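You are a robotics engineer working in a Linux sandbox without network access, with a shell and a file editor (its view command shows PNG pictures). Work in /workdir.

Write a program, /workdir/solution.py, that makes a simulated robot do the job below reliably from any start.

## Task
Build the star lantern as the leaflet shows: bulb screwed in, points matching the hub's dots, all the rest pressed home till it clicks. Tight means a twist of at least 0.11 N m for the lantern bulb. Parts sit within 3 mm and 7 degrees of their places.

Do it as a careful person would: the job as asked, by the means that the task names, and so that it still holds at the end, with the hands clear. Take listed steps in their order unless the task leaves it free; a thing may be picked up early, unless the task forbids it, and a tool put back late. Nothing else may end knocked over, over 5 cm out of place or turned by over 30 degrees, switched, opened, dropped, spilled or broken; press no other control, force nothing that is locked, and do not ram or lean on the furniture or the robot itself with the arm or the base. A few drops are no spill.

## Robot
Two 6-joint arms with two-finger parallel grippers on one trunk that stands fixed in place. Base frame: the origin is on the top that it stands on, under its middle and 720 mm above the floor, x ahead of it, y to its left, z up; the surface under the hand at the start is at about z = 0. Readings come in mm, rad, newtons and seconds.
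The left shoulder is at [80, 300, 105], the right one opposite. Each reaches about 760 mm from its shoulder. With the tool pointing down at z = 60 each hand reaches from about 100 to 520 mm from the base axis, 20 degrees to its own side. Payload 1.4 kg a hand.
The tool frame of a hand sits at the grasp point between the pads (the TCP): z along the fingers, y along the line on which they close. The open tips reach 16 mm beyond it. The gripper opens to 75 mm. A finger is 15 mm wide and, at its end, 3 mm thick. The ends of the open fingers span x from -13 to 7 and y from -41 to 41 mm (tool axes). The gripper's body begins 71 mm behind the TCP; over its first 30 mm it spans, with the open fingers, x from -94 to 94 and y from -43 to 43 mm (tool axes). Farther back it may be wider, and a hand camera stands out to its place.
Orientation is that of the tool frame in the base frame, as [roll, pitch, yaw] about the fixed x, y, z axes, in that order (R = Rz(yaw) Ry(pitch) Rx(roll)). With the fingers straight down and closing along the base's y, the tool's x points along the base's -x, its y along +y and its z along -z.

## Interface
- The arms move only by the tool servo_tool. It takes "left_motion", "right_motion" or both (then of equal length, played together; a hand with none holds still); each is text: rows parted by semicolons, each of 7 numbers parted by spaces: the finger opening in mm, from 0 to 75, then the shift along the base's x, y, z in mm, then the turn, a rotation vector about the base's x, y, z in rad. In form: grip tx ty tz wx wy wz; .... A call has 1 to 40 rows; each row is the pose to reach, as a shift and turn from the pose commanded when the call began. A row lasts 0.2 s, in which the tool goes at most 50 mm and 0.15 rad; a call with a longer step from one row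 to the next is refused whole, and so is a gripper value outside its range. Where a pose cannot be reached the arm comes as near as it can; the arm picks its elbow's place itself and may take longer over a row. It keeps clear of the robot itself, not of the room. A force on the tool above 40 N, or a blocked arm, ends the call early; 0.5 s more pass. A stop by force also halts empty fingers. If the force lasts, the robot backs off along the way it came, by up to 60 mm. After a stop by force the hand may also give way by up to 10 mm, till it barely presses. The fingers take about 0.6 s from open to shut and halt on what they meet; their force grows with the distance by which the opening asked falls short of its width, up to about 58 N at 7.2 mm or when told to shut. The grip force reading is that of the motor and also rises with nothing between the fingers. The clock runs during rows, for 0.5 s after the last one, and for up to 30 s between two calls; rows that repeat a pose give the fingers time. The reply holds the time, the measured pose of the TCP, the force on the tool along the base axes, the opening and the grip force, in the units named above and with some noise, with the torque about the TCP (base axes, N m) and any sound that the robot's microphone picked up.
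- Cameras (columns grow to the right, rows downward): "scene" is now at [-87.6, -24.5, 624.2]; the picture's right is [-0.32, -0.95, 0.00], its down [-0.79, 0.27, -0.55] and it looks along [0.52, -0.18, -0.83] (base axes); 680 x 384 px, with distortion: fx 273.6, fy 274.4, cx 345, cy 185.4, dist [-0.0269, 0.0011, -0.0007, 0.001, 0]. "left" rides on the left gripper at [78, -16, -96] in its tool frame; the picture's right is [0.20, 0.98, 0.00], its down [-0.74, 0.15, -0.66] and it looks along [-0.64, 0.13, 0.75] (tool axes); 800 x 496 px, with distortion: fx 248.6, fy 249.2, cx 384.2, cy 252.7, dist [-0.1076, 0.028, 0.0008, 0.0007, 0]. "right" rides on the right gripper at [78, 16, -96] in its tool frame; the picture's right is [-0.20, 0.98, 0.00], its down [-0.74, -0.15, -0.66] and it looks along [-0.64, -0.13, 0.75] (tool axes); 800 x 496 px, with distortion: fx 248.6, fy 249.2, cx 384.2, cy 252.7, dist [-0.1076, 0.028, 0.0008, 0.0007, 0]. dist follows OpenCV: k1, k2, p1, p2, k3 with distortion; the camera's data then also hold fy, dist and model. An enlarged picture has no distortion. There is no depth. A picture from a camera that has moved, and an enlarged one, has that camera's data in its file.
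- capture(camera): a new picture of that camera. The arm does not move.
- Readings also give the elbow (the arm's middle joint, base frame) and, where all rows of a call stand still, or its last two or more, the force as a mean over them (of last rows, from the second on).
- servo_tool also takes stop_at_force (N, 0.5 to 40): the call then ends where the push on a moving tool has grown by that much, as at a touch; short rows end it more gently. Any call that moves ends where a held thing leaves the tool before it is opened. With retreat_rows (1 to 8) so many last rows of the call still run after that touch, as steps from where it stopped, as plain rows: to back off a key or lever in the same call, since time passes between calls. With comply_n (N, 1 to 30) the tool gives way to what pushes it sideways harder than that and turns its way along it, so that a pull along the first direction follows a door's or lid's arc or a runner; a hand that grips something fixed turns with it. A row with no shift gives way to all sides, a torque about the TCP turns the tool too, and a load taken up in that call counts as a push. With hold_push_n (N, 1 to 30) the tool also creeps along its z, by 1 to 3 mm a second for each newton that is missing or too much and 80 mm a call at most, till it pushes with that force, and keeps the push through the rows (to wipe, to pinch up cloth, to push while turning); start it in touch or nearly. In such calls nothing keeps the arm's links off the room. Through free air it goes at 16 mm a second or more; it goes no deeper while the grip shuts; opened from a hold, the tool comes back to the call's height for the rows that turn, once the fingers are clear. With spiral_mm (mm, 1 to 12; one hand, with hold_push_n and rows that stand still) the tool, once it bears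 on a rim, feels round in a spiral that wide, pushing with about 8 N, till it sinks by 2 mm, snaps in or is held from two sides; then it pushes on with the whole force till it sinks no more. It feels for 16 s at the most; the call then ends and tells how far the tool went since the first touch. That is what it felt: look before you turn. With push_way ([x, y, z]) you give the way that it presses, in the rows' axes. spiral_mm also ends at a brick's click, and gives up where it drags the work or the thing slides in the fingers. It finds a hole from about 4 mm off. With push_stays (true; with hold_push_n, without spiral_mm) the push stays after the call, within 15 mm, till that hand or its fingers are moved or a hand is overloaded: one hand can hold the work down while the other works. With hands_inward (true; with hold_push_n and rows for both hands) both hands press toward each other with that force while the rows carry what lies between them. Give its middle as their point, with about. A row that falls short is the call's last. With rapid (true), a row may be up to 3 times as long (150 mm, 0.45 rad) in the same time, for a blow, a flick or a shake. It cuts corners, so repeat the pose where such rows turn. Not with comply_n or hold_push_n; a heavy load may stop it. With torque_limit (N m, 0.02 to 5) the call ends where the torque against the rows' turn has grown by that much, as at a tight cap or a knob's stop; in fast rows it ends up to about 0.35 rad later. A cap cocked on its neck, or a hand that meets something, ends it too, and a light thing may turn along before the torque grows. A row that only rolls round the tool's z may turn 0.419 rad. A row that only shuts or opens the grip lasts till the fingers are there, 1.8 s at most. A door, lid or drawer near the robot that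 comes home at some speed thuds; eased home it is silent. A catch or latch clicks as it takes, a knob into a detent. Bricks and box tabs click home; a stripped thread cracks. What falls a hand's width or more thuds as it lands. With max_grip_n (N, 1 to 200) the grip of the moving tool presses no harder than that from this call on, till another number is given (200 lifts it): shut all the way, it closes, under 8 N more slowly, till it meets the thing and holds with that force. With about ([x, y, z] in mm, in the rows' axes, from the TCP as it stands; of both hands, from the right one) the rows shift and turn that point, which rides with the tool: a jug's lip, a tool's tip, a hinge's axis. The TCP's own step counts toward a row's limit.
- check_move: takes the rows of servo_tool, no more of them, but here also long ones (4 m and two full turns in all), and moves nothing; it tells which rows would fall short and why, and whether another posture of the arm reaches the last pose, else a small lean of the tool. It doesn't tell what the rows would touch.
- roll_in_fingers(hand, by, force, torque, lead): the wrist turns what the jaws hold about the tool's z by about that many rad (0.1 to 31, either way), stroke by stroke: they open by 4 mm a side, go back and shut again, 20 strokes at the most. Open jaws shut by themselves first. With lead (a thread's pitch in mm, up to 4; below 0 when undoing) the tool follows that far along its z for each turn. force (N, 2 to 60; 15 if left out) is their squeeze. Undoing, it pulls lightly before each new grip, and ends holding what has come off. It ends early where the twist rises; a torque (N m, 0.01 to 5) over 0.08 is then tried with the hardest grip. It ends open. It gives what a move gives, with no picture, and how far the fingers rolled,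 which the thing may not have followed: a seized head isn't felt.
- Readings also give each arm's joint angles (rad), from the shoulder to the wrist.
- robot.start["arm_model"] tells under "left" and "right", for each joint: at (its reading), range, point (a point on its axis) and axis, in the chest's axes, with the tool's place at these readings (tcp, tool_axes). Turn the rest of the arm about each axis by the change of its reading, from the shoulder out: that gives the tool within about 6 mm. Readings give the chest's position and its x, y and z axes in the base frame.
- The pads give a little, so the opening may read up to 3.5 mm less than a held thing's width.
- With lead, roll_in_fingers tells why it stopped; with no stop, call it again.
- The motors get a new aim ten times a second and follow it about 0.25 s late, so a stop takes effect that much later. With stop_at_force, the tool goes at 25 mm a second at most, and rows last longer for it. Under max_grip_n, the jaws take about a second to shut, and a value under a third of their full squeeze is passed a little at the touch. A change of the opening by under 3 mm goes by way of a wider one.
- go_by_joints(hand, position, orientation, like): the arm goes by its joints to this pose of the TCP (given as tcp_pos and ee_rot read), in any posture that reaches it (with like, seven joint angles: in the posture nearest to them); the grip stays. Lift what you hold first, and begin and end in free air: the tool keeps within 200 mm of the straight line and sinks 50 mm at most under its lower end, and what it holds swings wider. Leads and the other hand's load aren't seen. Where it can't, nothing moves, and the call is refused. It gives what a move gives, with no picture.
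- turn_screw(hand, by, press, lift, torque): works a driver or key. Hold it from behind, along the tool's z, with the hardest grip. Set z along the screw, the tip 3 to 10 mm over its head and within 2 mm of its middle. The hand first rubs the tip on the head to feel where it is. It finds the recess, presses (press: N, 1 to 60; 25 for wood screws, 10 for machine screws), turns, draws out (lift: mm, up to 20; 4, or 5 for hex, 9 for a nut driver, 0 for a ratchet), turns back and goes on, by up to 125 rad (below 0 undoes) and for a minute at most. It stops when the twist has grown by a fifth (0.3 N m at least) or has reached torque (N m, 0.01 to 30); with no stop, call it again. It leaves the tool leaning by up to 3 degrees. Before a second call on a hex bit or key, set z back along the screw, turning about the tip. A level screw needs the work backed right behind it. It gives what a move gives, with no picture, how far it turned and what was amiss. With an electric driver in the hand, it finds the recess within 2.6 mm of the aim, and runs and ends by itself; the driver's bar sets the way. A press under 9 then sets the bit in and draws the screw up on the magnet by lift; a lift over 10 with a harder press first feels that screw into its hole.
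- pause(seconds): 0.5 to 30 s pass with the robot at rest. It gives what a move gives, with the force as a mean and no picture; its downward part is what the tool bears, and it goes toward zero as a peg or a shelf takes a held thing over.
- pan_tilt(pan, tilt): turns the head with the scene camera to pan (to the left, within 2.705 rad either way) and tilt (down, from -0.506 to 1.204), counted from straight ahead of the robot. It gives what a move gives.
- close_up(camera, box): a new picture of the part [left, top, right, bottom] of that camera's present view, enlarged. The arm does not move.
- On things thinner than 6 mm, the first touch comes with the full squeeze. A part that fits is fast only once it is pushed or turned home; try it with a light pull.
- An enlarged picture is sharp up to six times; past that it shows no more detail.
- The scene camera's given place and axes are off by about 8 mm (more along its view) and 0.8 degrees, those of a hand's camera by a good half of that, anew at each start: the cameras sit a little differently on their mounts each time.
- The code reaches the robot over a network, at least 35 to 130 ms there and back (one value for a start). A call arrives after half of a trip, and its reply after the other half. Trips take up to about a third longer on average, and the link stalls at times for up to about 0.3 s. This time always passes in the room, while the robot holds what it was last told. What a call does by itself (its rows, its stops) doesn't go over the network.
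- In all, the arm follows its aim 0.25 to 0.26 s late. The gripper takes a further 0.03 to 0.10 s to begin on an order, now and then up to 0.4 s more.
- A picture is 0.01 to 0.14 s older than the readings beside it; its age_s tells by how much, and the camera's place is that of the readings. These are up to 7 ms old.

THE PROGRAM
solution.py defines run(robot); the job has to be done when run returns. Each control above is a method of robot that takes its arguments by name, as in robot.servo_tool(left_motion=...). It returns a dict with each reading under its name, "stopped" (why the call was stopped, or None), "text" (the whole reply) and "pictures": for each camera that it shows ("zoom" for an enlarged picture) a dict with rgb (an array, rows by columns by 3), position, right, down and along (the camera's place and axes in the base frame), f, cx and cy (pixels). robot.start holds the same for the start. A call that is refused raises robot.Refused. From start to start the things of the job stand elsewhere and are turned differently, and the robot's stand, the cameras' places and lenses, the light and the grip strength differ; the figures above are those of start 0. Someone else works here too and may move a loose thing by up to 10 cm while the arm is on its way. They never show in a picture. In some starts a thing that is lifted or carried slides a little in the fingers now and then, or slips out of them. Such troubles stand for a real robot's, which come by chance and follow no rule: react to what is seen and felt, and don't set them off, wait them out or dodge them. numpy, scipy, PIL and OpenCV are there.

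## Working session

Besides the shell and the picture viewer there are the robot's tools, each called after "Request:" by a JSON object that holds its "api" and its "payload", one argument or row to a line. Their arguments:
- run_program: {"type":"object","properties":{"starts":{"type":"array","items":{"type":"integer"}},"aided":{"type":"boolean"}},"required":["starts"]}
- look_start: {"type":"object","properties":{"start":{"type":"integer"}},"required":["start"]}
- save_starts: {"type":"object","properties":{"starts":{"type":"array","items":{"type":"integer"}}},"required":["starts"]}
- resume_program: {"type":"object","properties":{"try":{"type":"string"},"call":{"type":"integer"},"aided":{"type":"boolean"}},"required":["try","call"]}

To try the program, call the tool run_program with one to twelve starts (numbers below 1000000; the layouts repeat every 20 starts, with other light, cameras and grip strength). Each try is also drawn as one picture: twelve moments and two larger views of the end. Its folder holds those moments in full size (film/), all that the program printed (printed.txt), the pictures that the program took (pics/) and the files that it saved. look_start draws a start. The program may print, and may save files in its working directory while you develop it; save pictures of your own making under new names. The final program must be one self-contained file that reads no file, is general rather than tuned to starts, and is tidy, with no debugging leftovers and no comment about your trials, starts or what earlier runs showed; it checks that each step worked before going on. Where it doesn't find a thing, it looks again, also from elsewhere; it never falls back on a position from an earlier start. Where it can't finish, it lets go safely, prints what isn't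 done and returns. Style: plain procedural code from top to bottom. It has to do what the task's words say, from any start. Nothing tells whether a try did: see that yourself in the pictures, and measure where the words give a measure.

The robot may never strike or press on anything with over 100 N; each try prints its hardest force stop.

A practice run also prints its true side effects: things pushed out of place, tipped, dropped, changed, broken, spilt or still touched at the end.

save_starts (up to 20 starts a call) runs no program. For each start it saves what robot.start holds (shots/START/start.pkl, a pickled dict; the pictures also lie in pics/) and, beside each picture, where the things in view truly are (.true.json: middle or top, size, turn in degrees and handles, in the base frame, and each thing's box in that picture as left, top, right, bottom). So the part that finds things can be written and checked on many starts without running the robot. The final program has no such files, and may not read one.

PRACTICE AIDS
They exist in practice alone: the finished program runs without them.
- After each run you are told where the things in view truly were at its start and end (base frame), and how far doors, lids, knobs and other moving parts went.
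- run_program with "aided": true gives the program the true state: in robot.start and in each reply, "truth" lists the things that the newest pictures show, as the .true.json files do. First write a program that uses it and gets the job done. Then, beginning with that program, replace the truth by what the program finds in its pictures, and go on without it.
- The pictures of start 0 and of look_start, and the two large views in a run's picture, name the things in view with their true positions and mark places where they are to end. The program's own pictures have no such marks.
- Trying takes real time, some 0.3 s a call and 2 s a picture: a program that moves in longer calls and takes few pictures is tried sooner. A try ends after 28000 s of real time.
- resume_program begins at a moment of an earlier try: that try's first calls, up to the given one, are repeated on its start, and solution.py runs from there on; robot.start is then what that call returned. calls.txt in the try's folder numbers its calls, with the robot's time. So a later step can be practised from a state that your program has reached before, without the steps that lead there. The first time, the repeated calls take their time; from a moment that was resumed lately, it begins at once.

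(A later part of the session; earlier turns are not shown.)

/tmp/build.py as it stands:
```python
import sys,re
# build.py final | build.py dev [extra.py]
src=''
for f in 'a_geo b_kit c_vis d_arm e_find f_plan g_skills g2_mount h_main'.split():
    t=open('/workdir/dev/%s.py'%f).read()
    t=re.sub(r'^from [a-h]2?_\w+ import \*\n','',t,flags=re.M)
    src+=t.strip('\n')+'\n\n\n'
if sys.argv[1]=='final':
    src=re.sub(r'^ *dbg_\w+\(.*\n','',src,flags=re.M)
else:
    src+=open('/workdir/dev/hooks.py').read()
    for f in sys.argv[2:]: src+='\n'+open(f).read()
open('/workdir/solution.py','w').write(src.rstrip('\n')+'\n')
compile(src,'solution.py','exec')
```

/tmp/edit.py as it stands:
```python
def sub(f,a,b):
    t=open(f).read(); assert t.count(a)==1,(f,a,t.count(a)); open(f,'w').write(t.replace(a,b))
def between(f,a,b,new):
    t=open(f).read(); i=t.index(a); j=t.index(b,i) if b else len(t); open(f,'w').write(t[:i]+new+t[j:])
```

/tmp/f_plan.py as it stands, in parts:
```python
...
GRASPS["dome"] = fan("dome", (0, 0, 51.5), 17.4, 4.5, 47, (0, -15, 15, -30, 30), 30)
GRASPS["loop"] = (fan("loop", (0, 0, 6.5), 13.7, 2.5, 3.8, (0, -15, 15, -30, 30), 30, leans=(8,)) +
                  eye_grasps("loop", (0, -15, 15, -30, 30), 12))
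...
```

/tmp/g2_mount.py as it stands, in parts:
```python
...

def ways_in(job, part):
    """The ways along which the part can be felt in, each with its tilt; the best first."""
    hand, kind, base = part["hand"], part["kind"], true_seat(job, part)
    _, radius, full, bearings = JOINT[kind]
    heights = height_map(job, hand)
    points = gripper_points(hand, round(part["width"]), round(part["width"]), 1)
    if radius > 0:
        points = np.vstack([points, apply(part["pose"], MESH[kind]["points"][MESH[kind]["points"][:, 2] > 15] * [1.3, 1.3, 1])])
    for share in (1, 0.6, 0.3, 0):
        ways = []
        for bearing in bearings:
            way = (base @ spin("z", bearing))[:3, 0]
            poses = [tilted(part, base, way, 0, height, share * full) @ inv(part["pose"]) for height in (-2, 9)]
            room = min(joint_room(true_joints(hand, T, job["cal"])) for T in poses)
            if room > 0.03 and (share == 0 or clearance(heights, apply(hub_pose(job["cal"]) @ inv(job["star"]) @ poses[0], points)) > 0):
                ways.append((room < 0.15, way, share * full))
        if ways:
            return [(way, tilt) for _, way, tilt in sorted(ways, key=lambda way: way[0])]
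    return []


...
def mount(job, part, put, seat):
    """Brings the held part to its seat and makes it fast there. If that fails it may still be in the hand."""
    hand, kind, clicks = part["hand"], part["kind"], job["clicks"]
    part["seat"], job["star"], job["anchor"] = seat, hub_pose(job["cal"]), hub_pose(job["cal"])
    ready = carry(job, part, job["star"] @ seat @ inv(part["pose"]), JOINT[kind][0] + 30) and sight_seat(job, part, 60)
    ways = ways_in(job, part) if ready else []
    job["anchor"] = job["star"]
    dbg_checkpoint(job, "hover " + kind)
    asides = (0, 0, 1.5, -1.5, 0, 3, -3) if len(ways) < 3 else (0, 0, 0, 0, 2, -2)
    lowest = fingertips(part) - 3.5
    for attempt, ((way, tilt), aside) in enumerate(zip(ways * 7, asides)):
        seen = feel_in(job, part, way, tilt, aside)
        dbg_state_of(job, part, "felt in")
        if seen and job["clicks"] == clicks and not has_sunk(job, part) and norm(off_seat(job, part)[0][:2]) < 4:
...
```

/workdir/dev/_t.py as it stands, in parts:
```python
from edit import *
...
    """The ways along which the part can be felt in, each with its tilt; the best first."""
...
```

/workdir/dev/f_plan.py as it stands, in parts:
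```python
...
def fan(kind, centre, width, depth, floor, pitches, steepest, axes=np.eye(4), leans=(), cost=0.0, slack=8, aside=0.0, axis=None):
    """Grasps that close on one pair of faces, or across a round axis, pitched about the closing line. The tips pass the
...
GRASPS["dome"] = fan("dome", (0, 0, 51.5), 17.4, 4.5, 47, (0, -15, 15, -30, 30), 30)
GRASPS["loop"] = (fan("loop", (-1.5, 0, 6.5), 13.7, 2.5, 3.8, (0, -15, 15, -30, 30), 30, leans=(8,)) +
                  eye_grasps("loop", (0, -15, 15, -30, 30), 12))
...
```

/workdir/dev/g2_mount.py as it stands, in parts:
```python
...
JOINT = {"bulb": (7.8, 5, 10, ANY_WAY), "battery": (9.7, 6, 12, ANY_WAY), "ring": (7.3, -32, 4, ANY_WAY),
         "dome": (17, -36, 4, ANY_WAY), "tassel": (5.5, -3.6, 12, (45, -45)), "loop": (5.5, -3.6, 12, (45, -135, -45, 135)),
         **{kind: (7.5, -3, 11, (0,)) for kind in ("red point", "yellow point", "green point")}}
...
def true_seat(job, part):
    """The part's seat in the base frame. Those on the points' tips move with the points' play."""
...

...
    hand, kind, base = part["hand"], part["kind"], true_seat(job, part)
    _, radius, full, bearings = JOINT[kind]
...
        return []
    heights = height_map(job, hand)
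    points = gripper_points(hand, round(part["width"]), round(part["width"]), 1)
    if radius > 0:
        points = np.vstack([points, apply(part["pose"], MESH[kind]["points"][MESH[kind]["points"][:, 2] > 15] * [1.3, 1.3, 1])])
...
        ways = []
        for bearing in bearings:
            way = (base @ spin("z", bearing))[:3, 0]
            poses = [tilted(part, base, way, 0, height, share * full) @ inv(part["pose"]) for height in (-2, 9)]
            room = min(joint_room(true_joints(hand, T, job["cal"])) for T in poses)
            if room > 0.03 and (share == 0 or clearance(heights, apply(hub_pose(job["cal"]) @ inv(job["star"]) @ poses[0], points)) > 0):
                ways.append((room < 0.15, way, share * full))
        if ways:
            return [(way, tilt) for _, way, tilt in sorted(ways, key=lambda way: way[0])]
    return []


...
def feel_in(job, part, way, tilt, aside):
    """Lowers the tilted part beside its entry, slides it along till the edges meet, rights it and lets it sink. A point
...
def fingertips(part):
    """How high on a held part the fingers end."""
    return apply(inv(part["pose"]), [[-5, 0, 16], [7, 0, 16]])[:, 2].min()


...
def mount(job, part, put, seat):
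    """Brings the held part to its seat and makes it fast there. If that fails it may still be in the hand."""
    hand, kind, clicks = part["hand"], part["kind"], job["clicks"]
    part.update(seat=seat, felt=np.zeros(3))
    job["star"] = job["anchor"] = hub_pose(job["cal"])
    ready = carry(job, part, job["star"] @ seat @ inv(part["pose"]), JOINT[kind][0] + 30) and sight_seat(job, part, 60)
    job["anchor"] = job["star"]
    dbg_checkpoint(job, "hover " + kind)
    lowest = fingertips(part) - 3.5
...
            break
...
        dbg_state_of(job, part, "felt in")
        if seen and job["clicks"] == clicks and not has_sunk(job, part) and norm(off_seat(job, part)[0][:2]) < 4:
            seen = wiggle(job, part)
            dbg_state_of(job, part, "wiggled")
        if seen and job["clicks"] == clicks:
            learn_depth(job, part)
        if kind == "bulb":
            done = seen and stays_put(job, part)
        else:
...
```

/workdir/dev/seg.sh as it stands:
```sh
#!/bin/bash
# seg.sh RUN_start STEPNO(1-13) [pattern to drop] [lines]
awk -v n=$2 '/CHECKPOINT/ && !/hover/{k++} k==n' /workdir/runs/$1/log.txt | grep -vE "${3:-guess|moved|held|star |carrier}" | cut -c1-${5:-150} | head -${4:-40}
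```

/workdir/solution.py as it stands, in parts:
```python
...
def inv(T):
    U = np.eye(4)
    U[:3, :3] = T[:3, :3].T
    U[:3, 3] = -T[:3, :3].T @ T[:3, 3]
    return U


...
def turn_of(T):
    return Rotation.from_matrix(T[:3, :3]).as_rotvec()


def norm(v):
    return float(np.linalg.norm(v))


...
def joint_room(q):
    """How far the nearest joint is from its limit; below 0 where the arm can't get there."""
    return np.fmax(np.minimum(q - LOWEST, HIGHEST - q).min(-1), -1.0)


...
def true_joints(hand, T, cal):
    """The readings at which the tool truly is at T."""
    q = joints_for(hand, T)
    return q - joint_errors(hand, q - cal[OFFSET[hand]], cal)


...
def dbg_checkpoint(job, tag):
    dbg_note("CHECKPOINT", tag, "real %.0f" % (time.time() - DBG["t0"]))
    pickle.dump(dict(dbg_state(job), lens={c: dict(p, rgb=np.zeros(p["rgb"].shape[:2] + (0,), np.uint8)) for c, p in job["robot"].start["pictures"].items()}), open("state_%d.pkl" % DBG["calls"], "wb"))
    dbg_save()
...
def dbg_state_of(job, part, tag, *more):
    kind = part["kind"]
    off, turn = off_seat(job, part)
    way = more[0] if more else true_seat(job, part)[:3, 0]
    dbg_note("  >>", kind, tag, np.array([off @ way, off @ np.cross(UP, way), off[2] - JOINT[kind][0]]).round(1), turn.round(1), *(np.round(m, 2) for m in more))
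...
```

```bash
cd /workdir/dev; ./seg.sh 030_start221 11 "guess|moved|star |approach|held tassel 0... \[ *-?0\. +-?0\. +-?0\.\]|carrier" 60 140 | tail -42; ./seg.sh 030_start228 12 "guess|moved|star |approach|held tassel 0... \[ *-?0\. +-?0\. +-?0\.\]|carrier" 56 140
```

```text
[666 774s p278] CHECKPOINT tassel real 2304
[666 774s p278] PLAN tassel right (13.7, 0, 180, -12) 16 14.1 True [ 291. -128.   25.] [0. 0. 1.]
[668 789s p279] seen from above tassel [-4.7  3.3 -1.3] [ 5.3 10.  -0.1] 14.526338747210698 inf
[668 789s p279] PLAN tassel right (22.4, -60, 0, 0) 0 17.5 False [261.  -3.  18.] [0.1 0.9 0.5]
[670 806s p280] seen from above tassel [ 1.3  3.4 -0.5] [-1.3  0.3 -0.4] 0.7364488199047461 1.5
[677 812s p282] gripped tassel 20.5 27.9
[679 813s p283] held tassel 0.68 [-0.6 -0.1  2.3] [ 0.4 -0.4 -0.3]
[688 825s p285] PLAN tassel right (13.7, 0, 0, 0) -16 9.6 True [ 291. -128.   25.] [0. 0. 1.]
[690 838s p286] seen from above tassel [-0.5 -1.2 -0.3] [-1.3 -0.6  1.7] 3.8755946113473554 4
[702 849s p289] gripped tassel 13.7 29.7
[704 850s p290] held tassel 0.48 [-0.6  0.3  1.4] [-5.3  0.3 -0. ]
[706 856s p291] CHECKPOINT hover tassel real 2495
[711 861s p292] SWAY
[713 862s p293]   >> tassel touch [-1.4  0.6  0.7] [-2.  12.2 -0.4] [-0.98 -0.18 -0.  ] 12
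[715 866s p294]   >> tassel felt in [-0.9 -0.2  0.9] [-0.5  0.6 -0.7]
[717 871s p295]   >> tassel wiggled [-1.6  0.1  0.7] [ 0.5 -1.3  1.7]
[721 874s p297] socket [-2.3 -5. ] [3.5 2.3]
[724 877s p298] LIFT [-0.6 -0.3  5. ] [0.81, 0.81, 0.81] [ 0.5 -1.6 -0.7]
[731 884s p300]   >> tassel touch [-3.1  0.8 -0.1] [11.7  2.4 -0.1] [-0.18  0.98 -0.  ] 12
[733 888s p301]   >> tassel felt in [-1.7  0.1  0.4] [-0.3 -0.8  0.3]
[735 893s p302]   >> tassel wiggled [-1.8 -0.7  0.7] [-0.2 -0.4 -0.1]
[739 896s p304] socket [-0.2 -2.5] [9.3 9.3]
[742 898s p305] LIFT [-0.7 -0.8  5.3] [0.8, 0.81, 0.81] [-0.  -0.8  0.4]
[744 900s p306] held tassel 0.59 [ 0.  -0.5  0.7] [ 1.2 -0.4  0.5]
[750 906s p308]   >> tassel touch [-1.6  2.6  0.4] [-2.  12.1 -0.4] [-0.98 -0.18 -0.  ] 12
[752 910s p309]   >> tassel felt in [-1.7  0.8  0.3] [-0.3  0.4 -1.5]
[754 915s p310]   >> tassel wiggled [-1.7 -1.   0.7] [ 0.1 -1.   0.7]
[758 918s p312] socket [ 1.  -1.6] [8.  7.7]
[761 921s p313] LIFT [-0.1  0.1  6.1] [0.82, 0.82, 0.82] [-0.5 -0.5 -0.7]
[768 928s p315]   >> tassel touch [-2.3 -1.4 -0.7] [11.9  2.4 -0.6] [-0.18  0.98 -0.  ] 12
[770 932s p316]   >> tassel felt in [-1.7 -1.2 -0.2] [-0.2 -0.8  0.4]
[772 937s p317]   >> tassel wiggled [-1.8 -1.3 -0.1] [ 0.1 -0.2 -0.7]
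[776 940s p319] socket [ 0.3 -2. ] [8.9 9.5]
[779 942s p320] LIFT [ 0.2 -0.4  4.6] [0.82, 0.82, 0.82] [ 0.6 -0.4  0.1]
[781 944s p321] held tassel 0.61 [ 0.  -0.  -0.2] [ 0.7  0.1 -0. ]
[787 950s p323]   >> tassel touch [-1.5  0.   0.4] [-2.  12.2 -0.4] [-0.98 -0.18 -0.  ] 12
[788 950s p323] TEXT None heard: snap [0.7, 0.3, 0.0] [-0.7, -2.0, 2.3]
[789 954s p324]   >> tassel felt in [ 0.7  0.  -5.7] [-0.7  0.8 -2.9]
[794 959s p325] RESULT tassel 0.73 0.72 [ 0.5 -0.8  2. ] [-1.7 -0.7 -3.1]
[794 959s p325] STEP tassel True 186s
[512 674s p179] CHECKPOINT tassel real 1902
[512 674s p179] PLAN tassel right (13.7, 90, 0, -27) 0 23.6 True [ 193. -268.   25.] [0. 0. 1.]
[514 682s p180] seen from above tassel [-0.4 -3.2 -4.6] [ 1.2  5.7 -2. ] 5.906885586555066 1.5
[521 688s p182] gripped tassel 13.3 28.1
[523 689s p183] held tassel 0.62 [-1.7  0.6  3.8] [ 1.8 10.3 -0.7]
[525 693s p184] CHECKPOINT hover tassel real 1949
[531 698s p186]   >> tassel touch [-4.2 -1.8  1.9] [ 1.8 11.5 -0.1] [-0.99  0.16 -0.01] 12
[533 703s p187]   >> tassel felt in [-3.5  1.5  2.7] [-0.1 -1.   0.3]
[535 707s p188]   >> tassel wiggled [-3.4  2.1  2.6] [-0.4 -1.5 -1. ]
[539 711s p190] socket [4.3 0.7] [ 2.7 -0.5]
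[542 714s p191]   >> tassel press 3 clicks 0 [-1.9  2.1  2.1] [-0.4 -0.8  0.4]
[543 715s p191]   >> tassel press 8 clicks 0 [-1.2  1.6  0.7] [-0.5 -0.4  0.3]
[548 722s p191] higher 2.9 13.0
[549 723s p191]   >> tassel press 4 clicks 0 [-2.4  2.   0.1] [ 0.  -1.1  0.2]
[550 724s p191]   >> tassel press 9 clicks 0 [-0.8  2.6 -1.7] [-0.4 -0.5 -0.3]
[551 726s p191]   >> tassel press 15 clicks 0 [-0.9  2.4 -3. ] [-0.8 -0.6  0.2]
[554 728s p192] LIFT [ 0.7 -0.5  7. ] [0.57, 0.57, 0.19] [-1.7  0.9  0.9]
[557 730s p193] held tassel 0.62 [-0.4  0.2 -1.1] [-0.4  9.7  1.5]
[561 735s p194]   >> tassel touch [-3.8  0.4  1. ] [ 1.7 11.7 -0.5] [-0.99  0.16 -0.01] 12
[562 735s p195]   >> tassel felt in [-2.3  3.1  1. ] [ 1.7 11.6 -0.6]
[563 735s p196]   >> tassel wiggled [-2.3  3.   1.1] [ 1.5 11.7 -0.9]
[567 738s p198] socket [5.9 0.2] [-1.5 -4.9]
[570 741s p199] LIFT [1.1 0.9 6.6] [0.59, 0.6, 0.2] [ 0.5 -0.1  0.1]
[572 742s p200] held tassel 0.54 [-0.1  0.  -0.2] [-0.8  1.  -0.2]
[578 747s p202]   >> tassel touch [-2.4  2.5  1.7] [ 1.3 11.8  0.6] [-0.99  0.16 -0.01] 12
[579 747s p203]   >> tassel felt in [0.1 3.4 1.8] [ 1.3 11.8  0.7]
[580 747s p204]   >> tassel wiggled [0.1 3.5 1.7] [ 1.2 11.9  0.4]
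[584 751s p206] socket [ 5.4 -0.8] [-2.8 -7. ]
[587 753s p207] LIFT [-0.8 -0.2  7. ] [0.6, 0.59, 0.18] [0.5 0.9 0.2]
[594 759s p209]   >> tassel touch [-2.6 -1.4  1.4] [ 1.2 11.8  0.4] [-0.99  0.16 -0.01] 12
[595 759s p210]   >> tassel felt in [-2.8  1.1  1.5] [ 1.2 11.8  0.4]
[596 759s p211]   >> tassel wiggled [-2.8  1.1  1.5] [ 1.3 11.8  0.4]
[600 763s p213] socket [3.9 0.6] [ 0.5 -1.5]
[603 766s p214] LIFT [-0.1  0.6  6.2] [0.59, 0.59, 0.18] [0.  0.6 0.1]
[605 767s p215] held tassel 0.54 [-0.1 -0.   0.4] [-0.1  1.5 -0.2]
[610 772s p217]   >> tassel touch [-2.4  0.   1.1] [ 0.8 11.3  0.6] [-0.99  0.16 -0.01] 12
[611 772s p218]   >> tassel felt in [-1.7  1.8  1.2] [ 1.  11.3  0.6]
[612 772s p219]   >> tassel wiggled [-1.7  1.9  1.3] [ 1.2 11.4  0.5]
[616 775s p221] socket [ 4.  -0.5] [-0.8 -3.6]
[619 778s p222] LIFT [-0.1 -0.8  6.2] [0.6, 0.6, 0.2] [ 0.6 -0.   0. ]
[626 783s p224]   >> tassel touch [-2.9  4.4  1.2] [ 1.1 11.8  0. ] [-0.99  0.16 -0.01] 12
[627 783s p225]   >> tassel felt in [1.1 5.4 1.2] [ 1.2 11.7  0.1]
[630 786s p226] LIFT [-0.6 -0.4  5.8] [0.58, 0.57, 0.57] [ 0.3 -0.3  0.4]
[632 788s p227] held tassel 0.54 [-0.1 -0.   0.4] [0.3 0.7 0.2]
[637 792s p229]   >> tassel touch [-2.5 -2.1  1.2] [ 0.6 11.5  0.6] [-0.99  0.16 -0.01] 12
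[638 792s p230]   >> tassel felt in [-3.2  0.3  1.3] [ 0.7 11.4  0.7]
[639 792s p231]   >> tassel wiggled [-3.2  0.4  1.2] [ 0.6 11.4  0.7]
[643 796s p233] socket [4.1 1. ] [ 0.1 -1.3]
[646 798s p234] LIFT [-0.9 -1.1  5.2] [0.57, 0.58, 0.58] [0.6 0.3 0.5]
[655 811s p235] PLAN tassel right (13.7, 90, 0, -54) 0 25.6 False [164. -14.  20.] [ 0.1 -0.2  1. ]
[657 818s p236] seen from above tassel [ 2.4 -2.8 -4.5] [ 8.1 10.3 -0.1] 2.815988645356198 0
[664 824s p239] gripped tassel 13.0 28.7
[666 826s p240] held tassel 0.62 [-0.1  1.1  1.8] [ 0.5 -0.8 -0.9]
[676 842s p242] PLAN tassel left (22.4, 30, 180, 0) 0 18.7 False [316.  14.  20.] [ 0.1 -0.2  1. ]
[681 860s p243] seen from above tassel [ 3.5 -5.7  0. ] [ 1.7 -0.  -0.4] 0.9369760756066734 1.5
[688 866s p245] gripped tassel 19.8 27.0
```

```bash
cd /workdir/dev; ./r <<'EOF'
from edit import *
sub('f_plan.py','fan("loop", (0, 0, 6.5), 13.7','fan("loop", (-1.5, 0, 6.5), 13.7')
sub('g2_mount.py','''def ways_in(job, part):
    """The ways along which the part can be felt in, each with its tilt; the best first."""
    hand, kind, base = part["hand"], part["kind"], true_seat(job, part)
    _, radius, full, bearings = JOINT[kind]
''','''def ways_in(job, part, planned):
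    """The ways along which the part can be felt in, each with its tilt; the best first. Where it has swung in the
    fingers, so that the tool is turned from its planned pose, only the full tilt will do."""
    hand, kind, base = part["hand"], part["kind"], true_seat(job, part)
    _, radius, full, bearings = JOINT[kind]
    home = base @ inv(part["pose"])
    if joint_room(true_joints(hand, home, job["cal"])) < 0.012:
        return []
''')
sub('g2_mount.py','''    for share in (1, 0.6, 0.3, 0):
''','''    for share in (1,) if "point" in kind and norm(turn_of(home @ inv(planned))) > 0.2 else (1, 0.6, 0.3, 0):
''')
between('g2_mount.py','    ways = ways_in(job, part) if ready else []','        dbg_state_of(job, part, "felt in")','''    job["anchor"] = job["star"]
    dbg_checkpoint(job, "hover " + kind)
    lowest = fingertips(part) - 3.5
    for attempt in range(7 if ready else 0):
        ways = ways_in(job, part, put["goal"])
        if not ways:
            break
        way, tilt = ways[attempt % len(ways)]
        seen = feel_in(job, part, way, tilt, ((0, 0, 1.5, -1.5, 0, 3, -3) if len(ways) < 3 else (0, 0, 0, 0, 2, -2, 0))[attempt])
''')
EOF
sed -n '/^def mount/,$p' g2_mount.py; python3 build.py dev; python3 -m pyflakes ../solution.py 2>&1 | head
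```

```text
def mount(job, part, put, seat):
    """Brings the held part to its seat and makes it fast there. If that fails it may still be in the hand."""
    hand, kind, clicks = part["hand"], part["kind"], job["clicks"]
    part.update(seat=seat, felt=np.zeros(3))
    job["star"] = job["anchor"] = hub_pose(job["cal"])
    ready = carry(job, part, job["star"] @ seat @ inv(part["pose"]), JOINT[kind][0] + 30) and sight_seat(job, part, 60)
    job["anchor"] = job["star"]
    dbg_checkpoint(job, "hover " + kind)
    lowest = fingertips(part) - 3.5
    for attempt in range(7 if ready else 0):
        ways = ways_in(job, part, put["goal"])
        if not ways:
            break
        way, tilt = ways[attempt % len(ways)]
        seen = feel_in(job, part, way, tilt, ((0, 0, 1.5, -1.5, 0, 3, -3) if len(ways) < 3 else (0, 0, 0, 0, 2, -2, 0))[attempt])
        dbg_state_of(job, part, "felt in")
        if seen and job["clicks"] == clicks and not has_sunk(job, part) and norm(off_seat(job, part)[0][:2]) < 4:
            seen = wiggle(job, part)
            dbg_state_of(job, part, "wiggled")
        if seen and job["clicks"] == clicks:
            learn_depth(job, part)
        if kind == "bulb":
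            done = seen and stays_put(job, part)
        else:
            done = (job["clicks"] > clicks or seen and (has_sunk(job, part) or stays_put(job, part))) and press_home(job, part, clicks)
        stuck = held_part(job, hand) and not done and not is_clear(job, part) and not comes_off(job, part)
        done = done or stuck and press_jammed(job, part, clicks)
        if not held_part(job, hand):
            break
        if done or stuck:
            let_go(job, part, put["opening"])
            seated = sits_right(job, hand, part) or done and "point" not in kind
            part["state"] = "jammed" if stuck and not seated and "point" not in kind else "loose"
            return seated
        rise(job, hand, 3 + 30 * (attempt % 2))
        if not seen or fingertips(part) < lowest or attempt % 2 and not check_hold(job, part, first=True):
            break
    job["failures"].append((hand, put["goal"]))
    rise(job, hand, 30)
    return False
python3.13: No module named pyflakes
```

Request:
{"api": "run_program", "payload": {
  "starts": [300,301,302,303,304,305,306,307,308,309,310,311]
}}

```text
start 300: the program ran to its end; ended at 849 s after 607 calls; force stops 0; side effects: none; picture: runs/031_start300/film.png
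truly, at the start (base frame, mm): red star point middle [623.0, 161.0, 13.0], turned -161.0 degrees; yellow star point middle [144.0, 110.0, 13.0], turned 43.0 degrees; yellow star point middle [451.0, 117.0, 22.0], turned 61.0 degrees; green star point middle [371.0, 329.0, 13.0], turned -138.0 degrees; green star point middle [325.0, 197.0, 22.0], turned 50.0 degrees; lantern bulb middle [436.0, -18.0, 26.0], turned 175.0 degrees; short battery middle [448.0, -325.0, 24.0], turned 150.0 degrees; short battery middle [347.0, -466.0, 24.0], turned -100.0 degrees; locking ring middle [347.0, -243.0, 19.0], turned 107.0 degrees; lantern dome middle [157.0, -464.0, 30.0], turned 166.0 degrees; tassel middle [179.0, -253.0, 9.0], turned 22.0 degrees; tassel middle [263.0, -297.0, 18.0], turned 13.0 degrees; hanging loop middle [276.0, -430.0, 30.0], turned -90.0 degrees; lantern hub middle [377.0, -100.0, 19.0], turned -90.0 degrees; black project board middle [385.0, -100.0, 15.0], turned -90.0 degrees; star lantern leaflet middle [653.0, -410.0, 133.0], turned -90.0 degrees
truly, at the end (base frame, mm): red star point middle [462.0, -102.0, 22.0], turned -91.0 degrees; yellow star point middle [407.0, -25.0, 22.0], turned -17.0 degrees; yellow star point middle [407.0, -176.0, 22.0], turned -162.0 degrees; green star point middle [319.0, -148.0, 22.0], turned 127.0 degrees; green star point middle [319.0, -54.0, 22.0], turned 53.0 degrees; lantern bulb middle [383.0, -101.0, 34.0], turned 30.0 degrees; locking ring middle [383.0, -101.0, 32.0], turned 107.0 degrees; lantern dome middle [383.0, -101.0, 55.0], turned -59.0 degrees; tassel middle [268.0, -14.0, 22.0], turned 51.0 degrees; tassel middle [267.0, -186.0, 22.0], turned 126.0 degrees; hanging loop middle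 [508.0, -103.0, 30.0], turned -92.0 degrees
The lantern is built.

start 301: the program ran to its end; ended at 1057 s after 751 calls; force stops 1, the hardest at 40 N; side effects: none; picture: runs/031_start301/film.png
truly, at the start (base frame, mm): red star point middle [177.0, -148.0, 13.0], turned 89.0 degrees; yellow star point middle [481.0, 27.0, 22.0], turned 26.0 degrees; yellow star point middle [322.0, 155.0, 22.0], turned -70.0 degrees; green star point middle [521.0, 226.0, 13.0], turned -170.0 degrees; green star point middle [346.0, -55.0, 22.0], turned 111.0 degrees; lantern bulb middle [174.0, -371.0, 17.0], turned 81.0 degrees; short battery middle [534.0, -451.0, 24.0], turned 40.0 degrees; short battery middle [510.0, -484.0, 24.0], turned -13.0 degrees; locking ring middle [438.0, -350.0, 19.0], turned -49.0 degrees; lantern dome middle [452.0, -595.0, 37.0], turned -121.0 degrees; tassel middle [197.0, -233.0, 9.0], turned -148.0 degrees; tassel middle [265.0, -234.0, 18.0], turned -15.0 degrees; hanging loop middle [276.0, -530.0, 30.0], turned -90.0 degrees; lantern hub middle [377.0, -200.0, 19.0], turned -90.0 degrees; black project board middle [385.0, -200.0, 15.0], turned -90.0 degrees
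truly, at the end (base frame, mm): red star point middle [462.0, -199.0, 22.0], turned -90.0 degrees; yellow star point middle [408.0, -275.0, 22.0], turned -162.0 degrees; yellow star point middle [408.0, -124.0, 22.0], turned -18.0 degrees; green star point middle [320.0, -246.0, 22.0], turned 127.0 degrees; green star point middle [319.0, -154.0, 22.0], turned 55.0 degrees; locking ring middle [384.0, -199.0, 32.0], turned -4.0 degrees; lantern dome middle [384.0, -199.0, 55.0], turned -82.0 degrees; tassel middle [268.0, -284.0, 22.0], turned 126.0 degrees; tassel middle [267.0, -117.0, 22.0], turned 54.0 degrees; hanging loop middle [509.0, -199.0, 30.0], turned -90.0 degrees; lantern hub middle [378.0, -199.0, 19.0], turned -90.0 degrees; black project board middle [386.0, -200.0, 15.0], turned -90.0 degrees
The lantern is built.

start 302: the program ran to its end; ended at 751 s after 568 calls; force stops 0; side effects: none; picture: runs/031_start302/film.png
truly, at the start (base frame, mm): red star point middle [300.0, 347.0, 22.0], turned 154.0 degrees; yellow star point middle [282.0, 523.0, 22.0], turned 103.0 degrees; yellow star point middle [205.0, 252.0, 22.0], turned -92.0 degrees; green star point middle [404.0, 552.0, 17.0], turned -76.0 degrees; green star point middle [124.0, 140.0, 13.0], turned -35.0 degrees; lantern bulb middle [451.0, 224.0, 26.0], turned 91.0 degrees; short battery middle [390.0, -13.0, 24.0], turned -36.0 degrees; short battery middle [451.0, 112.0, 24.0], turned -131.0 degrees; locking ring middle [364.0, -118.0, 19.0], turned 92.0 degrees; lantern dome middle [415.0, -252.0, 36.0], turned 156.0 degrees; tassel middle [310.0, -43.0, 18.0], turned 90.0 degrees; tassel middle [136.0, -218.0, 9.0], turned -62.0 degrees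; hanging loop middle [226.0, -180.0, 30.0], turned -90.0 degrees; lantern hub middle [327.0, 150.0, 19.0], turned -90.0 degrees; black project board middle [335.0, 150.0, 15.0], turned -90.0 degrees; small yellow t-shirt middle [606.0, 229.0, 32.0], its own corners (two of the hem, then the upper outer ends) [[527.0, 225.0, 1.0], [599.0, 233.0, 1.0], [655.0, 131.0, 1.0], [551.0, 306.0, 1.0]], the middle of its top edge [690.0, 206.0, 5.0], 21% lying open
truly, at the end (base frame, mm): red star point middle [412.0, 151.0, 22.0], turned -88.0 degrees; yellow star point middle [358.0, 225.0, 22.0], turned -18.0 degrees; yellow star point middle [357.0, 74.0, 22.0], turned -162.0 degrees; green star point middle [270.0, 102.0, 22.0], turned 126.0 degrees; green star point middle [269.0, 196.0, 22.0], turned 54.0 degrees; lantern bulb middle [333.0, 149.0, 34.0], turned 15.0 degrees; short battery middle [333.0, 168.0, 30.0], turned -11.0 degrees; short battery middle [333.0, 131.0, 30.0], turned -93.0 degrees; locking ring middle [333.0, 149.0, 32.0], turned -57.0 degrees; lantern dome middle [333.0, 149.0, 55.0], turned -53.0 degrees; tassel middle [217.0, 234.0, 22.0], turned 54.0 degrees; tassel middle [218.0, 64.0, 22.0], turned 127.0 degrees; hanging loop middle [459.0, 153.0, 30.0], turned -89.0 degrees; star lantern leaflet middle [609.0, -164.0, 133.0], turned -90.0 degrees; lantern hub middle [327.0, 149.0, 19.0], turned -89.0 degrees; black project board middle [335.0, 149.0, 15.0], turned -90.0 degrees
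The lantern is built.

start 303: the program ran to its end; ended at 688 s after 515 calls; force stops 0; side effects: none; picture: runs/031_start303/film.png
truly, at the start (base frame, mm): red star point middle [477.0, 24.0, 22.0], turned -78.0 degrees; yellow star point middle [503.0, -298.0, 22.0], turned 175.0 degrees; yellow star point middle [266.0, 144.0, 22.0], turned 77.0 degrees; green star point middle [448.0, 236.0, 13.0], turned -16.0 degrees; green star point middle [282.0, -64.0, 22.0], turned 113.0 degrees; lantern bulb middle [194.0, -306.0, 17.0], turned 11.0 degrees; short battery middle [329.0, -541.0, 24.0], turned -18.0 degrees; short battery middle [217.0, -473.0, 15.0], turned -98.0 degrees; locking ring middle [222.0, -203.0, 19.0], turned -94.0 degrees; lantern dome middle [404.0, -411.0, 39.0], turned 84.0 degrees; tassel middle [359.0, -335.0, 18.0], turned 80.0 degrees; tassel middle [190.0, -537.0, 9.0], turned -127.0 degrees; hanging loop middle [276.0, -530.0, 30.0], turned -90.0 degrees; lantern hub middle [377.0, -200.0, 19.0], turned -90.0 degrees; black project board middle [385.0, -200.0, 15.0], turned -90.0 degrees; small yellow t-shirt middle [656.0, -121.0, 32.0], its own corners (two of the hem, then the upper outer ends) [[577.0, -125.0, 1.0], [649.0, -117.0, 1.0], [705.0, -219.0, 1.0], [601.0, -44.0, 1.0]], the middle of its top edge [740.0, -144.0, 5.0], 21% lying open
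truly, at the end (base frame, mm): red star point middle [463.0, -198.0, 22.0], turned -88.0 degrees; yellow star point middle [408.0, -125.0, 22.0], turned -18.0 degrees; yellow star point middle [408.0, -275.0, 22.0], turned -162.0 degrees; green star point middle [319.0, -246.0, 22.0], turned 126.0 degrees; green star point middle [319.0, -154.0, 22.0], turned 55.0 degrees; locking ring middle [383.0, -200.0, 32.0], turned -110.0 degrees; lantern dome middle [383.0, -200.0, 55.0], turned 159.0 degrees; tassel middle [266.0, -117.0, 22.0], turned 54.0 degrees; tassel middle [267.0, -284.0, 22.0], turned 126.0 degrees; hanging loop middle [509.0, -197.0, 30.0], turned -89.0 degrees; lantern hub middle [377.0, -200.0, 19.0], turned -90.0 degrees; black project board middle [385.0, -200.0, 15.0], turned -90.0 degrees
The lantern is built.

start 304: the program ran to its end; ended at 808 s after 600 calls; force stops 0; side effects: none; picture: runs/031_start304/film.png
truly, at the start (base frame, mm): red star point middle [398.0, 180.0, 22.0], turned 9.0 degrees; yellow star point middle [170.0, -21.0, 21.0], turned -83.0 degrees; yellow star point middle [288.0, 167.0, 22.0], turned -115.0 degrees; green star point middle [484.0, 326.0, 22.0], turned 163.0 degrees; green star point middle [130.0, 181.0, 14.0], turned 65.0 degrees; lantern bulb middle [180.0, -111.0, 26.0], turned -115.0 degrees; short battery middle [256.0, -290.0, 24.0], turned -150.0 degrees; short battery middle [454.0, -218.0, 24.0], turned 175.0 degrees; locking ring middle [359.0, -191.0, 19.0], turned 23.0 degrees; lantern dome middle [389.0, -332.0, 39.0], turned -28.0 degrees; tassel middle [327.0, -492.0, 9.0], turned -14.0 degrees; tassel middle [145.0, -279.0, 9.0], turned 175.0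 degrees; star lantern leaflet middle [603.0, -360.0, 133.0], turned -90.0 degrees; lantern hub middle [327.0, -50.0, 19.0], turned -90.0 degrees; black project board middle [335.0, -50.0, 15.0], turned -90.0 degrees; small yellow t-shirt middle [606.0, 29.0, 32.0], its own corners (two of the hem, then the upper outer ends) [[527.0, 25.0, 1.0], [599.0, 33.0, 1.0], [655.0, -69.0, 1.0], [551.0, 106.0, 1.0]], the middle of its top edge [690.0, 6.0, 5.0], 21% lying open
truly, at the end (base frame, mm): red star point middle [412.0, -49.0, 22.0], turned -89.0 degrees; yellow star point middle [357.0, 26.0, 22.0], turned -18.0 degrees; yellow star point middle [357.0, -125.0, 22.0], turned -162.0 degrees; green star point middle [268.0, -5.0, 22.0], turned 56.0 degrees; green star point middle [269.0, -96.0, 22.0], turned 126.0 degrees; locking ring middle [333.0, -50.0, 32.0], turned 23.0 degrees; lantern dome middle [333.0, -50.0, 55.0], turned 78.0 degrees; tassel middle [215.0, 32.0, 22.0], turned 55.0 degrees; tassel middle [132.0, -280.0, 9.0], turned -166.0 degrees; hanging loop middle [459.0, -48.0, 30.0], turned -89.0 degrees
FAILED tassel
The lantern is built.

start 305: the program ran to its end; ended at 819 s after 604 calls; force stops 0; side effects: none; picture: runs/031_start305/film.png
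truly, at the start (base frame, mm): red star point middle [556.0, 67.0, 20.0], turned -69.0 degrees; yellow star point middle [245.0, -43.0, 22.0], turned 152.0 degrees; yellow star point middle [162.0, 116.0, 13.0], turned -64.0 degrees; green star point middle [432.0, 138.0, 22.0], turned -149.0 degrees; green star point middle [141.0, -176.0, 13.0], turned -119.0 degrees; lantern bulb middle [423.0, -64.0, 26.0], turned 18.0 degrees; short battery middle [155.0, -469.0, 15.0], turned 166.0 degrees; short battery middle [253.0, -416.0, 24.0], turned -29.0 degrees; locking ring middle [387.0, -443.0, 19.0], turned -10.0 degrees; lantern dome middle [383.0, -594.0, 37.0], turned -39.0 degrees; tassel middle [278.0, -163.0, 18.0], turned -11.0 degrees; tassel middle [170.0, -389.0, 9.0], turned -116.0 degrees; hanging loop middle [276.0, -530.0, 30.0], turned -90.0 degrees
truly, at the end (base frame, mm): red star point middle [462.0, -198.0, 22.0], turned -88.0 degrees; yellow star point middle [407.0, -275.0, 22.0], turned -162.0 degrees; yellow star point middle [407.0, -125.0, 22.0], turned -18.0 degrees; green star point middle [318.0, -155.0, 22.0], turned 55.0 degrees; green star point middle [319.0, -247.0, 22.0], turned 126.0 degrees; locking ring middle [383.0, -200.0, 32.0], turned -9.0 degrees; lantern dome middle [383.0, -200.0, 55.0], turned 18.0 degrees; tassel middle [267.0, -284.0, 22.0], turned 126.0 degrees; tassel middle [266.0, -117.0, 22.0], turned 52.0 degrees; hanging loop middle [509.0, -197.0, 30.0], turned -89.0 degrees; lantern hub middle [377.0, -200.0, 19.0], turned -89.0 degrees; black project board middle [385.0, -200.0, 15.0], turned -90.0 degrees
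The lantern is built.

start 306: the program ran to its end; ended at 897 s after 691 calls; force stops 0; side effects: none; picture: runs/031_start306/film.png
truly, at the start (base frame, mm): red star point middle [498.0, 20.0, 22.0], turned 150.0 degrees; yellow star point middle [234.0, -89.0, 22.0], turned -132.0 degrees; yellow star point middle [639.0, 120.0, 13.0], turned 61.0 degrees; green star point middle [424.0, 206.0, 18.0], turned 153.0 degrees; green star point middle [382.0, -69.0, 22.0], turned 130.0 degrees; lantern bulb middle [520.0, -61.0, 26.0], turned -4.0 degrees; short battery middle [288.0, -272.0, 24.0], turned -161.0 degrees; short battery middle [318.0, -517.0, 24.0], turned 31.0 degrees; locking ring middle [435.0, -497.0, 19.0], turned 21.0 degrees; lantern dome middle [205.0, -376.0, 36.0], turned 33.0 degrees; tassel middle [500.0, -211.0, 18.0], turned 21.0 degrees; tassel middle [207.0, -283.0, 10.0], turned 105.0 degrees; hanging loop middle [276.0, -530.0, 30.0], turned -90.0 degrees; lantern hub middle [377.0, -200.0, 19.0], turned -90.0 degrees; black project board middle [385.0, -200.0, 15.0], turned -90.0 degrees; small yellow t-shirt middle [656.0, -121.0, 32.0], its own corners (two of the hem, then the upper outer ends) [[577.0, -125.0, 1.0], [649.0, -117.0, 1.0], [705.0, -219.0, 1.0], [601.0, -44.0, 1.0]], the middle of its top edge [740.0, -144.0, 5.0], 21% lying open
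truly, at the end (base frame, mm): red star point middle [462.0, -199.0, 22.0], turned -88.0 degrees; yellow star point middle [407.0, -125.0, 22.0], turned -18.0 degrees; yellow star point middle [407.0, -275.0, 22.0], turned -162.0 degrees; green star point middle [320.0, -247.0, 22.0], turned 127.0 degrees; green star point middle [318.0, -155.0, 22.0], turned 55.0 degrees; lantern bulb middle [383.0, -200.0, 34.0], turned 78.0 degrees; locking ring middle [383.0, -200.0, 32.0], turned 155.0 degrees; lantern dome middle [383.0, -200.0, 55.0], turned -77.0 degrees; tassel middle [268.0, -286.0, 22.0], turned 126.0 degrees; tassel middle [266.0, -117.0, 22.0], turned 53.0 degrees; hanging loop middle [509.0, -197.0, 30.0], turned -90.0 degrees; lantern hub middle [377.0, -200.0, 19.0], turned -89.0 degrees; black project board middle [385.0, -200.0, 15.0], turned -90.0 degrees
The lantern is built.

start 307: the program ran to its end; ended at 749 s after 539 calls; force stops 0; side effects: none; picture: runs/031_start307/film.png
truly, at the start (base frame, mm): red star point middle [348.0, 250.0, 22.0], turned -66.0 degrees; yellow star point middle [496.0, 165.0, 22.0], turned -157.0 degrees; yellow star point middle [216.0, 266.0, 20.0], turned -91.0 degrees; green star point middle [199.0, 12.0, 16.0], turned 174.0 degrees; green star point middle [151.0, -200.0, 13.0], turned -159.0 degrees; lantern bulb middle [501.0, -400.0, 26.0], turned 118.0 degrees; short battery middle [376.0, -514.0, 15.0], turned -156.0 degrees; short battery middle [394.0, -217.0, 24.0], turned -7.0 degrees; locking ring middle [268.0, -516.0, 15.0], turned 169.0 degrees; lantern dome middle [405.0, -430.0, 39.0], turned -90.0 degrees; tassel middle [192.0, -205.0, 9.0], turned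 157.0 degrees; tassel middle [387.0, -334.0, 18.0], turned 137.0 degrees; hanging loop middle [276.0, -430.0, 30.0], turned -90.0 degrees; lantern hub middle [377.0, -100.0, 19.0], turned -90.0 degrees; black project board middle [385.0, -100.0, 15.0], turned -90.0 degrees; small yellow t-shirt middle [656.0, -21.0, 32.0], its own corners (two of the hem, then the upper outer ends) [[577.0, -25.0, 1.0], [649.0, -17.0, 1.0], [705.0, -119.0, 1.0], [601.0, 56.0, 1.0]], the middle of its top edge [740.0, -44.0, 5.0], 21% lying open
truly, at the end (base frame, mm): red star point middle [462.0, -99.0, 22.0], turned -89.0 degrees; yellow star point middle [407.0, -175.0, 22.0], turned -162.0 degrees; yellow star point middle [407.0, -25.0, 22.0], turned -18.0 degrees; green star point middle [318.0, -55.0, 22.0], turned 56.0 degrees; green star point middle [319.0, -146.0, 22.0], turned 125.0 degrees; locking ring middle [383.0, -100.0, 32.0], turned -101.0 degrees; lantern dome middle [383.0, -100.0, 55.0], turned -45.0 degrees; tassel middle [266.0, -18.0, 22.0], turned 54.0 degrees; tassel middle [266.0, -184.0, 22.0], turned 126.0 degrees; hanging loop middle [509.0, -98.0, 30.0], turned -89.0 degrees
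The lantern is built.

start 308: the program ran to its end; ended at 750 s after 562 calls; force stops 0; side effects: none; picture: runs/031_start308/film.png
truly, at the start (base frame, mm): red star point middle [415.0, -77.0, 22.0], turned 9.0 degrees; yellow star point middle [422.0, 161.0, 22.0], turned 26.0 degrees; yellow star point middle [131.0, -107.0, 22.0], turned -135.0 degrees; green star point middle [225.0, 172.0, 22.0], turned 169.0 degrees; green star point middle [114.0, 27.0, 20.0], turned -119.0 degrees; lantern bulb middle [295.0, -623.0, 17.0], turned -131.0 degrees; short battery middle [266.0, -343.0, 24.0], turned 159.0 degrees; locking ring middle [321.0, -445.0, 19.0], turned 81.0 degrees; lantern dome middle [179.0, -600.0, 36.0], turned 88.0 degrees; tassel middle [123.0, -447.0, 18.0], turned -27.0 degrees; tassel middle [177.0, -344.0, 18.0], turned 130.0 degrees; hanging loop middle [176.0, -530.0, 30.0], turned -90.0 degrees; lantern hub middle [277.0, -200.0, 19.0], turned -90.0 degrees; black project board middle [285.0, -200.0, 15.0], turned -90.0 degrees; small yellow t-shirt middle [556.0, -121.0, 32.0], its own corners (two of the hem, then the upper outer ends) [[477.0, -125.0, 1.0], [549.0, -117.0, 1.0], [605.0, -219.0, 1.0], [501.0, -44.0, 1.0]], the middle of its top edge [640.0, -144.0, 5.0], 21% lying open; star lantern leaflet middle [553.0, -510.0, 133.0], turned -90.0 degrees
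truly, at the end (base frame, mm): red star point middle [363.0, -198.0, 22.0], turned -88.0 degrees; yellow star point middle [308.0, -275.0, 22.0], turned -162.0 degrees; yellow star point middle [308.0, -125.0, 22.0], turned -18.0 degrees; green star point middle [221.0, -248.0, 22.0], turned 128.0 degrees; green star point middle [219.0, -155.0, 22.0], turned 56.0 degrees; locking ring middle [284.0, -200.0, 32.0], turned 81.0 degrees; lantern dome middle [284.0, -200.0, 55.0], turned 40.0 degrees; tassel middle [166.0, -119.0, 22.0], turned 56.0 degrees; tassel middle [169.0, -287.0, 22.0], turned 125.0 degrees; hanging loop middle [410.0, -197.0, 30.0], turned -89.0 degrees; lantern hub middle [278.0, -200.0, 19.0], turned -90.0 degrees; black project board middle [286.0, -200.0, 15.0], turned -90.0 degrees; star lantern leaflet middle [553.0, -510.0, 133.0], turned -90.0 degrees
The lantern is built.

start 309: the program ran to its end; ended at 814 s after 615 calls; force stops 0; side effects: none; picture: runs/031_start309/film.png
truly, at the start (base frame, mm): red star point middle [456.0, 237.0, 13.0], turned 18.0 degrees; yellow star point middle [484.0, -69.0, 22.0], turned -114.0 degrees; yellow star point middle [249.0, -228.0, 22.0], turned 154.0 degrees; green star point middle [326.0, 158.0, 22.0], turned -4.0 degrees; green star point middle [240.0, -1.0, 22.0], turned 15.0 degrees; lantern bulb middle [496.0, -145.0, 26.0], turned 36.0 degrees; short battery middle [366.0, -603.0, 15.0], turned -131.0 degrees; short battery middle [309.0, -329.0, 24.0], turned -162.0 degrees; locking ring middle [419.0, -349.0, 19.0], turned -160.0 degrees; lantern dome middle [405.0, -530.0, 39.0], turned -90.0 degrees; tassel middle [427.0, -619.0, 9.0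], turned -48.0 degrees; hanging loop middle [276.0, -530.0, 30.0], turned -90.0 degrees; lantern hub middle [377.0, -200.0, 19.0], turned -90.0 degrees; black project board middle [385.0, -200.0, 15.0], turned -90.0 degrees; small yellow t-shirt middle [656.0, -121.0, 32.0], its own corners (two of the hem, then the upper outer ends) [[577.0, -125.0, 1.0], [649.0, -117.0, 1.0], [705.0, -219.0, 1.0], [601.0, -44.0, 1.0]], the middle of its top edge [740.0, -144.0, 5.0], 21% lying open; star lantern leaflet middle [653.0, -510.0, 133.0], turned -90.0 degrees
truly, at the end (base frame, mm): red star point middle [462.0, -199.0, 22.0], turned -88.0 degrees; yellow star point middle [408.0, -275.0, 22.0], turned -162.0 degrees; yellow star point middle [407.0, -125.0, 22.0], turned -18.0 degrees; green star point middle [320.0, -248.0, 22.0], turned 127.0 degrees; green star point middle [318.0, -155.0, 22.0], turned 56.0 degrees; locking ring middle [383.0, -200.0, 32.0], turned -160.0 degrees; lantern dome middle [383.0, -200.0, 55.0], turned -45.0 degrees; tassel middle [266.0, -118.0, 22.0], turned 53.0 degrees; tassel middle [268.0, -286.0, 22.0], turned 125.0 degrees; hanging loop middle [509.0, -198.0, 30.0], turned -89.0 degrees; lantern hub middle [377.0, -200.0, 19.0], turned -90.0 degrees; black project board middle [385.0, -200.0, 15.0], turned -90.0 degrees
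The lantern is built.

start 310: the program ran to its end; ended at 873 s after 662 calls; force stops 0; side effects: none; picture: runs/031_start310/film.png
truly, at the start (base frame, mm): red star point middle [363.0, 155.0, 22.0], turned -90.0 degrees; yellow star point middle [505.0, 170.0, 13.0], turned -15.0 degrees; yellow star point middle [334.0, 324.0, 13.0], turned 76.0 degrees; green star point middle [176.0, 242.0, 22.0], turned 66.0 degrees; green star point middle [146.0, 20.0, 22.0], turned 63.0 degrees; lantern bulb middle [278.0, -491.0, 17.0], turned 130.0 degrees; short battery middle [386.0, -220.0, 24.0], turned 135.0 degrees; short battery middle [332.0, -515.0, 15.0], turned 135.0 degrees; locking ring middle [136.0, -162.0, 19.0], turned 120.0 degrees; lantern dome middle [311.0, -222.0, 39.0], turned 73.0 degrees; tassel middle [93.0, -472.0, 12.0], turned -60.0 degrees; tassel middle [160.0, -316.0, 18.0], turned 85.0 degrees; hanging loop middle [176.0, -430.0, 30.0], turned -90.0 degrees; star lantern leaflet middle [553.0, -410.0, 133.0], turned -90.0 degrees; small yellow t-shirt middle [556.0, -21.0, 32.0], its own corners (two of the hem, then the upper outer ends) [[477.0, -25.0, 1.0], [549.0, -17.0, 1.0], [605.0, -119.0, 1.0], [501.0, 56.0, 1.0]], the middle of its top edge [640.0, -44.0, 5.0], 21% lying open; lantern hub middle [277.0, -100.0, 19.0], turned -90.0 degrees
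truly, at the end (base frame, mm): red star point middle [363.0, -100.0, 22.0], turned -89.0 degrees; yellow star point middle [308.0, -25.0, 22.0], turned -18.0 degrees; yellow star point middle [309.0, -175.0, 22.0], turned -161.0 degrees; green star point middle [220.0, -147.0, 22.0], turned 128.0 degrees; green star point middle [219.0, -55.0, 22.0], turned 56.0 degrees; locking ring middle [284.0, -100.0, 32.0], turned 120.0 degrees; lantern dome middle [284.0, -100.0, 55.0], turned -151.0 degrees; tassel middle [166.0, -18.0, 22.0], turned 54.0 degrees; tassel middle [169.0, -186.0, 22.0], turned 126.0 degrees; hanging loop middle [410.0, -99.0, 30.0], turned -90.0 degrees; star lantern leaflet middle [553.0, -410.0, 133.0], turned -90.0 degrees
The lantern is built.

start 311: the program ran to its end; ended at 915 s after 710 calls; force stops 1, the hardest at 40 N; side effects: none; picture: runs/031_start311/film.png
truly, at the start (base frame, mm): red star point middle [450.0, 236.0, 22.0], turned 121.0 degrees; yellow star point middle [459.0, 59.0, 22.0], turned 5.0 degrees; yellow star point middle [320.0, 297.0, 18.0], turned 80.0 degrees; green star point middle [137.0, 154.0, 13.0], turned -10.0 degrees; green star point middle [94.0, -112.0, 13.0], turned -161.0 degrees; lantern bulb middle [247.0, -506.0, 17.0], turned 4.0 degrees; short battery middle [497.0, -181.0, 24.0], turned 39.0 degrees; short battery middle [480.0, -209.0, 24.0], turned -94.0 degrees; locking ring middle [405.0, -315.0, 19.0], turned -90.0 degrees; lantern dome middle [201.0, -343.0, 36.0], turned -149.0 degrees; tassel middle [195.0, -236.0, 12.0], turned -155.0 degrees; tassel middle [262.0, -57.0, 18.0], turned 32.0 degrees; hanging loop middle [276.0, -430.0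, 30.0], turned -90.0 degrees; lantern hub middle [377.0, -100.0, 19.0], turned -90.0 degrees; black project board middle [385.0, -100.0, 15.0], turned -90.0 degrees; star lantern leaflet middle [653.0, -410.0, 133.0], turned -90.0 degrees
truly, at the end (base frame, mm): red star point middle [462.0, -101.0, 22.0], turned -91.0 degrees; yellow star point middle [408.0, -25.0, 22.0], turned -18.0 degrees; yellow star point middle [407.0, -175.0, 22.0], turned -162.0 degrees; green star point middle [320.0, -52.0, 22.0], turned 53.0 degrees; green star point middle [319.0, -147.0, 22.0], turned 126.0 degrees; locking ring middle [383.0, -100.0, 32.0], turned -90.0 degrees; lantern dome middle [383.0, -100.0, 55.0], turned -162.0 degrees; tassel middle [267.0, -184.0, 22.0], turned 125.0 degrees; tassel middle [268.0, -14.0, 22.0], turned 54.0 degrees; hanging loop middle [509.0, -102.0, 30.0], turned -92.0 degrees
The lantern is built.
```

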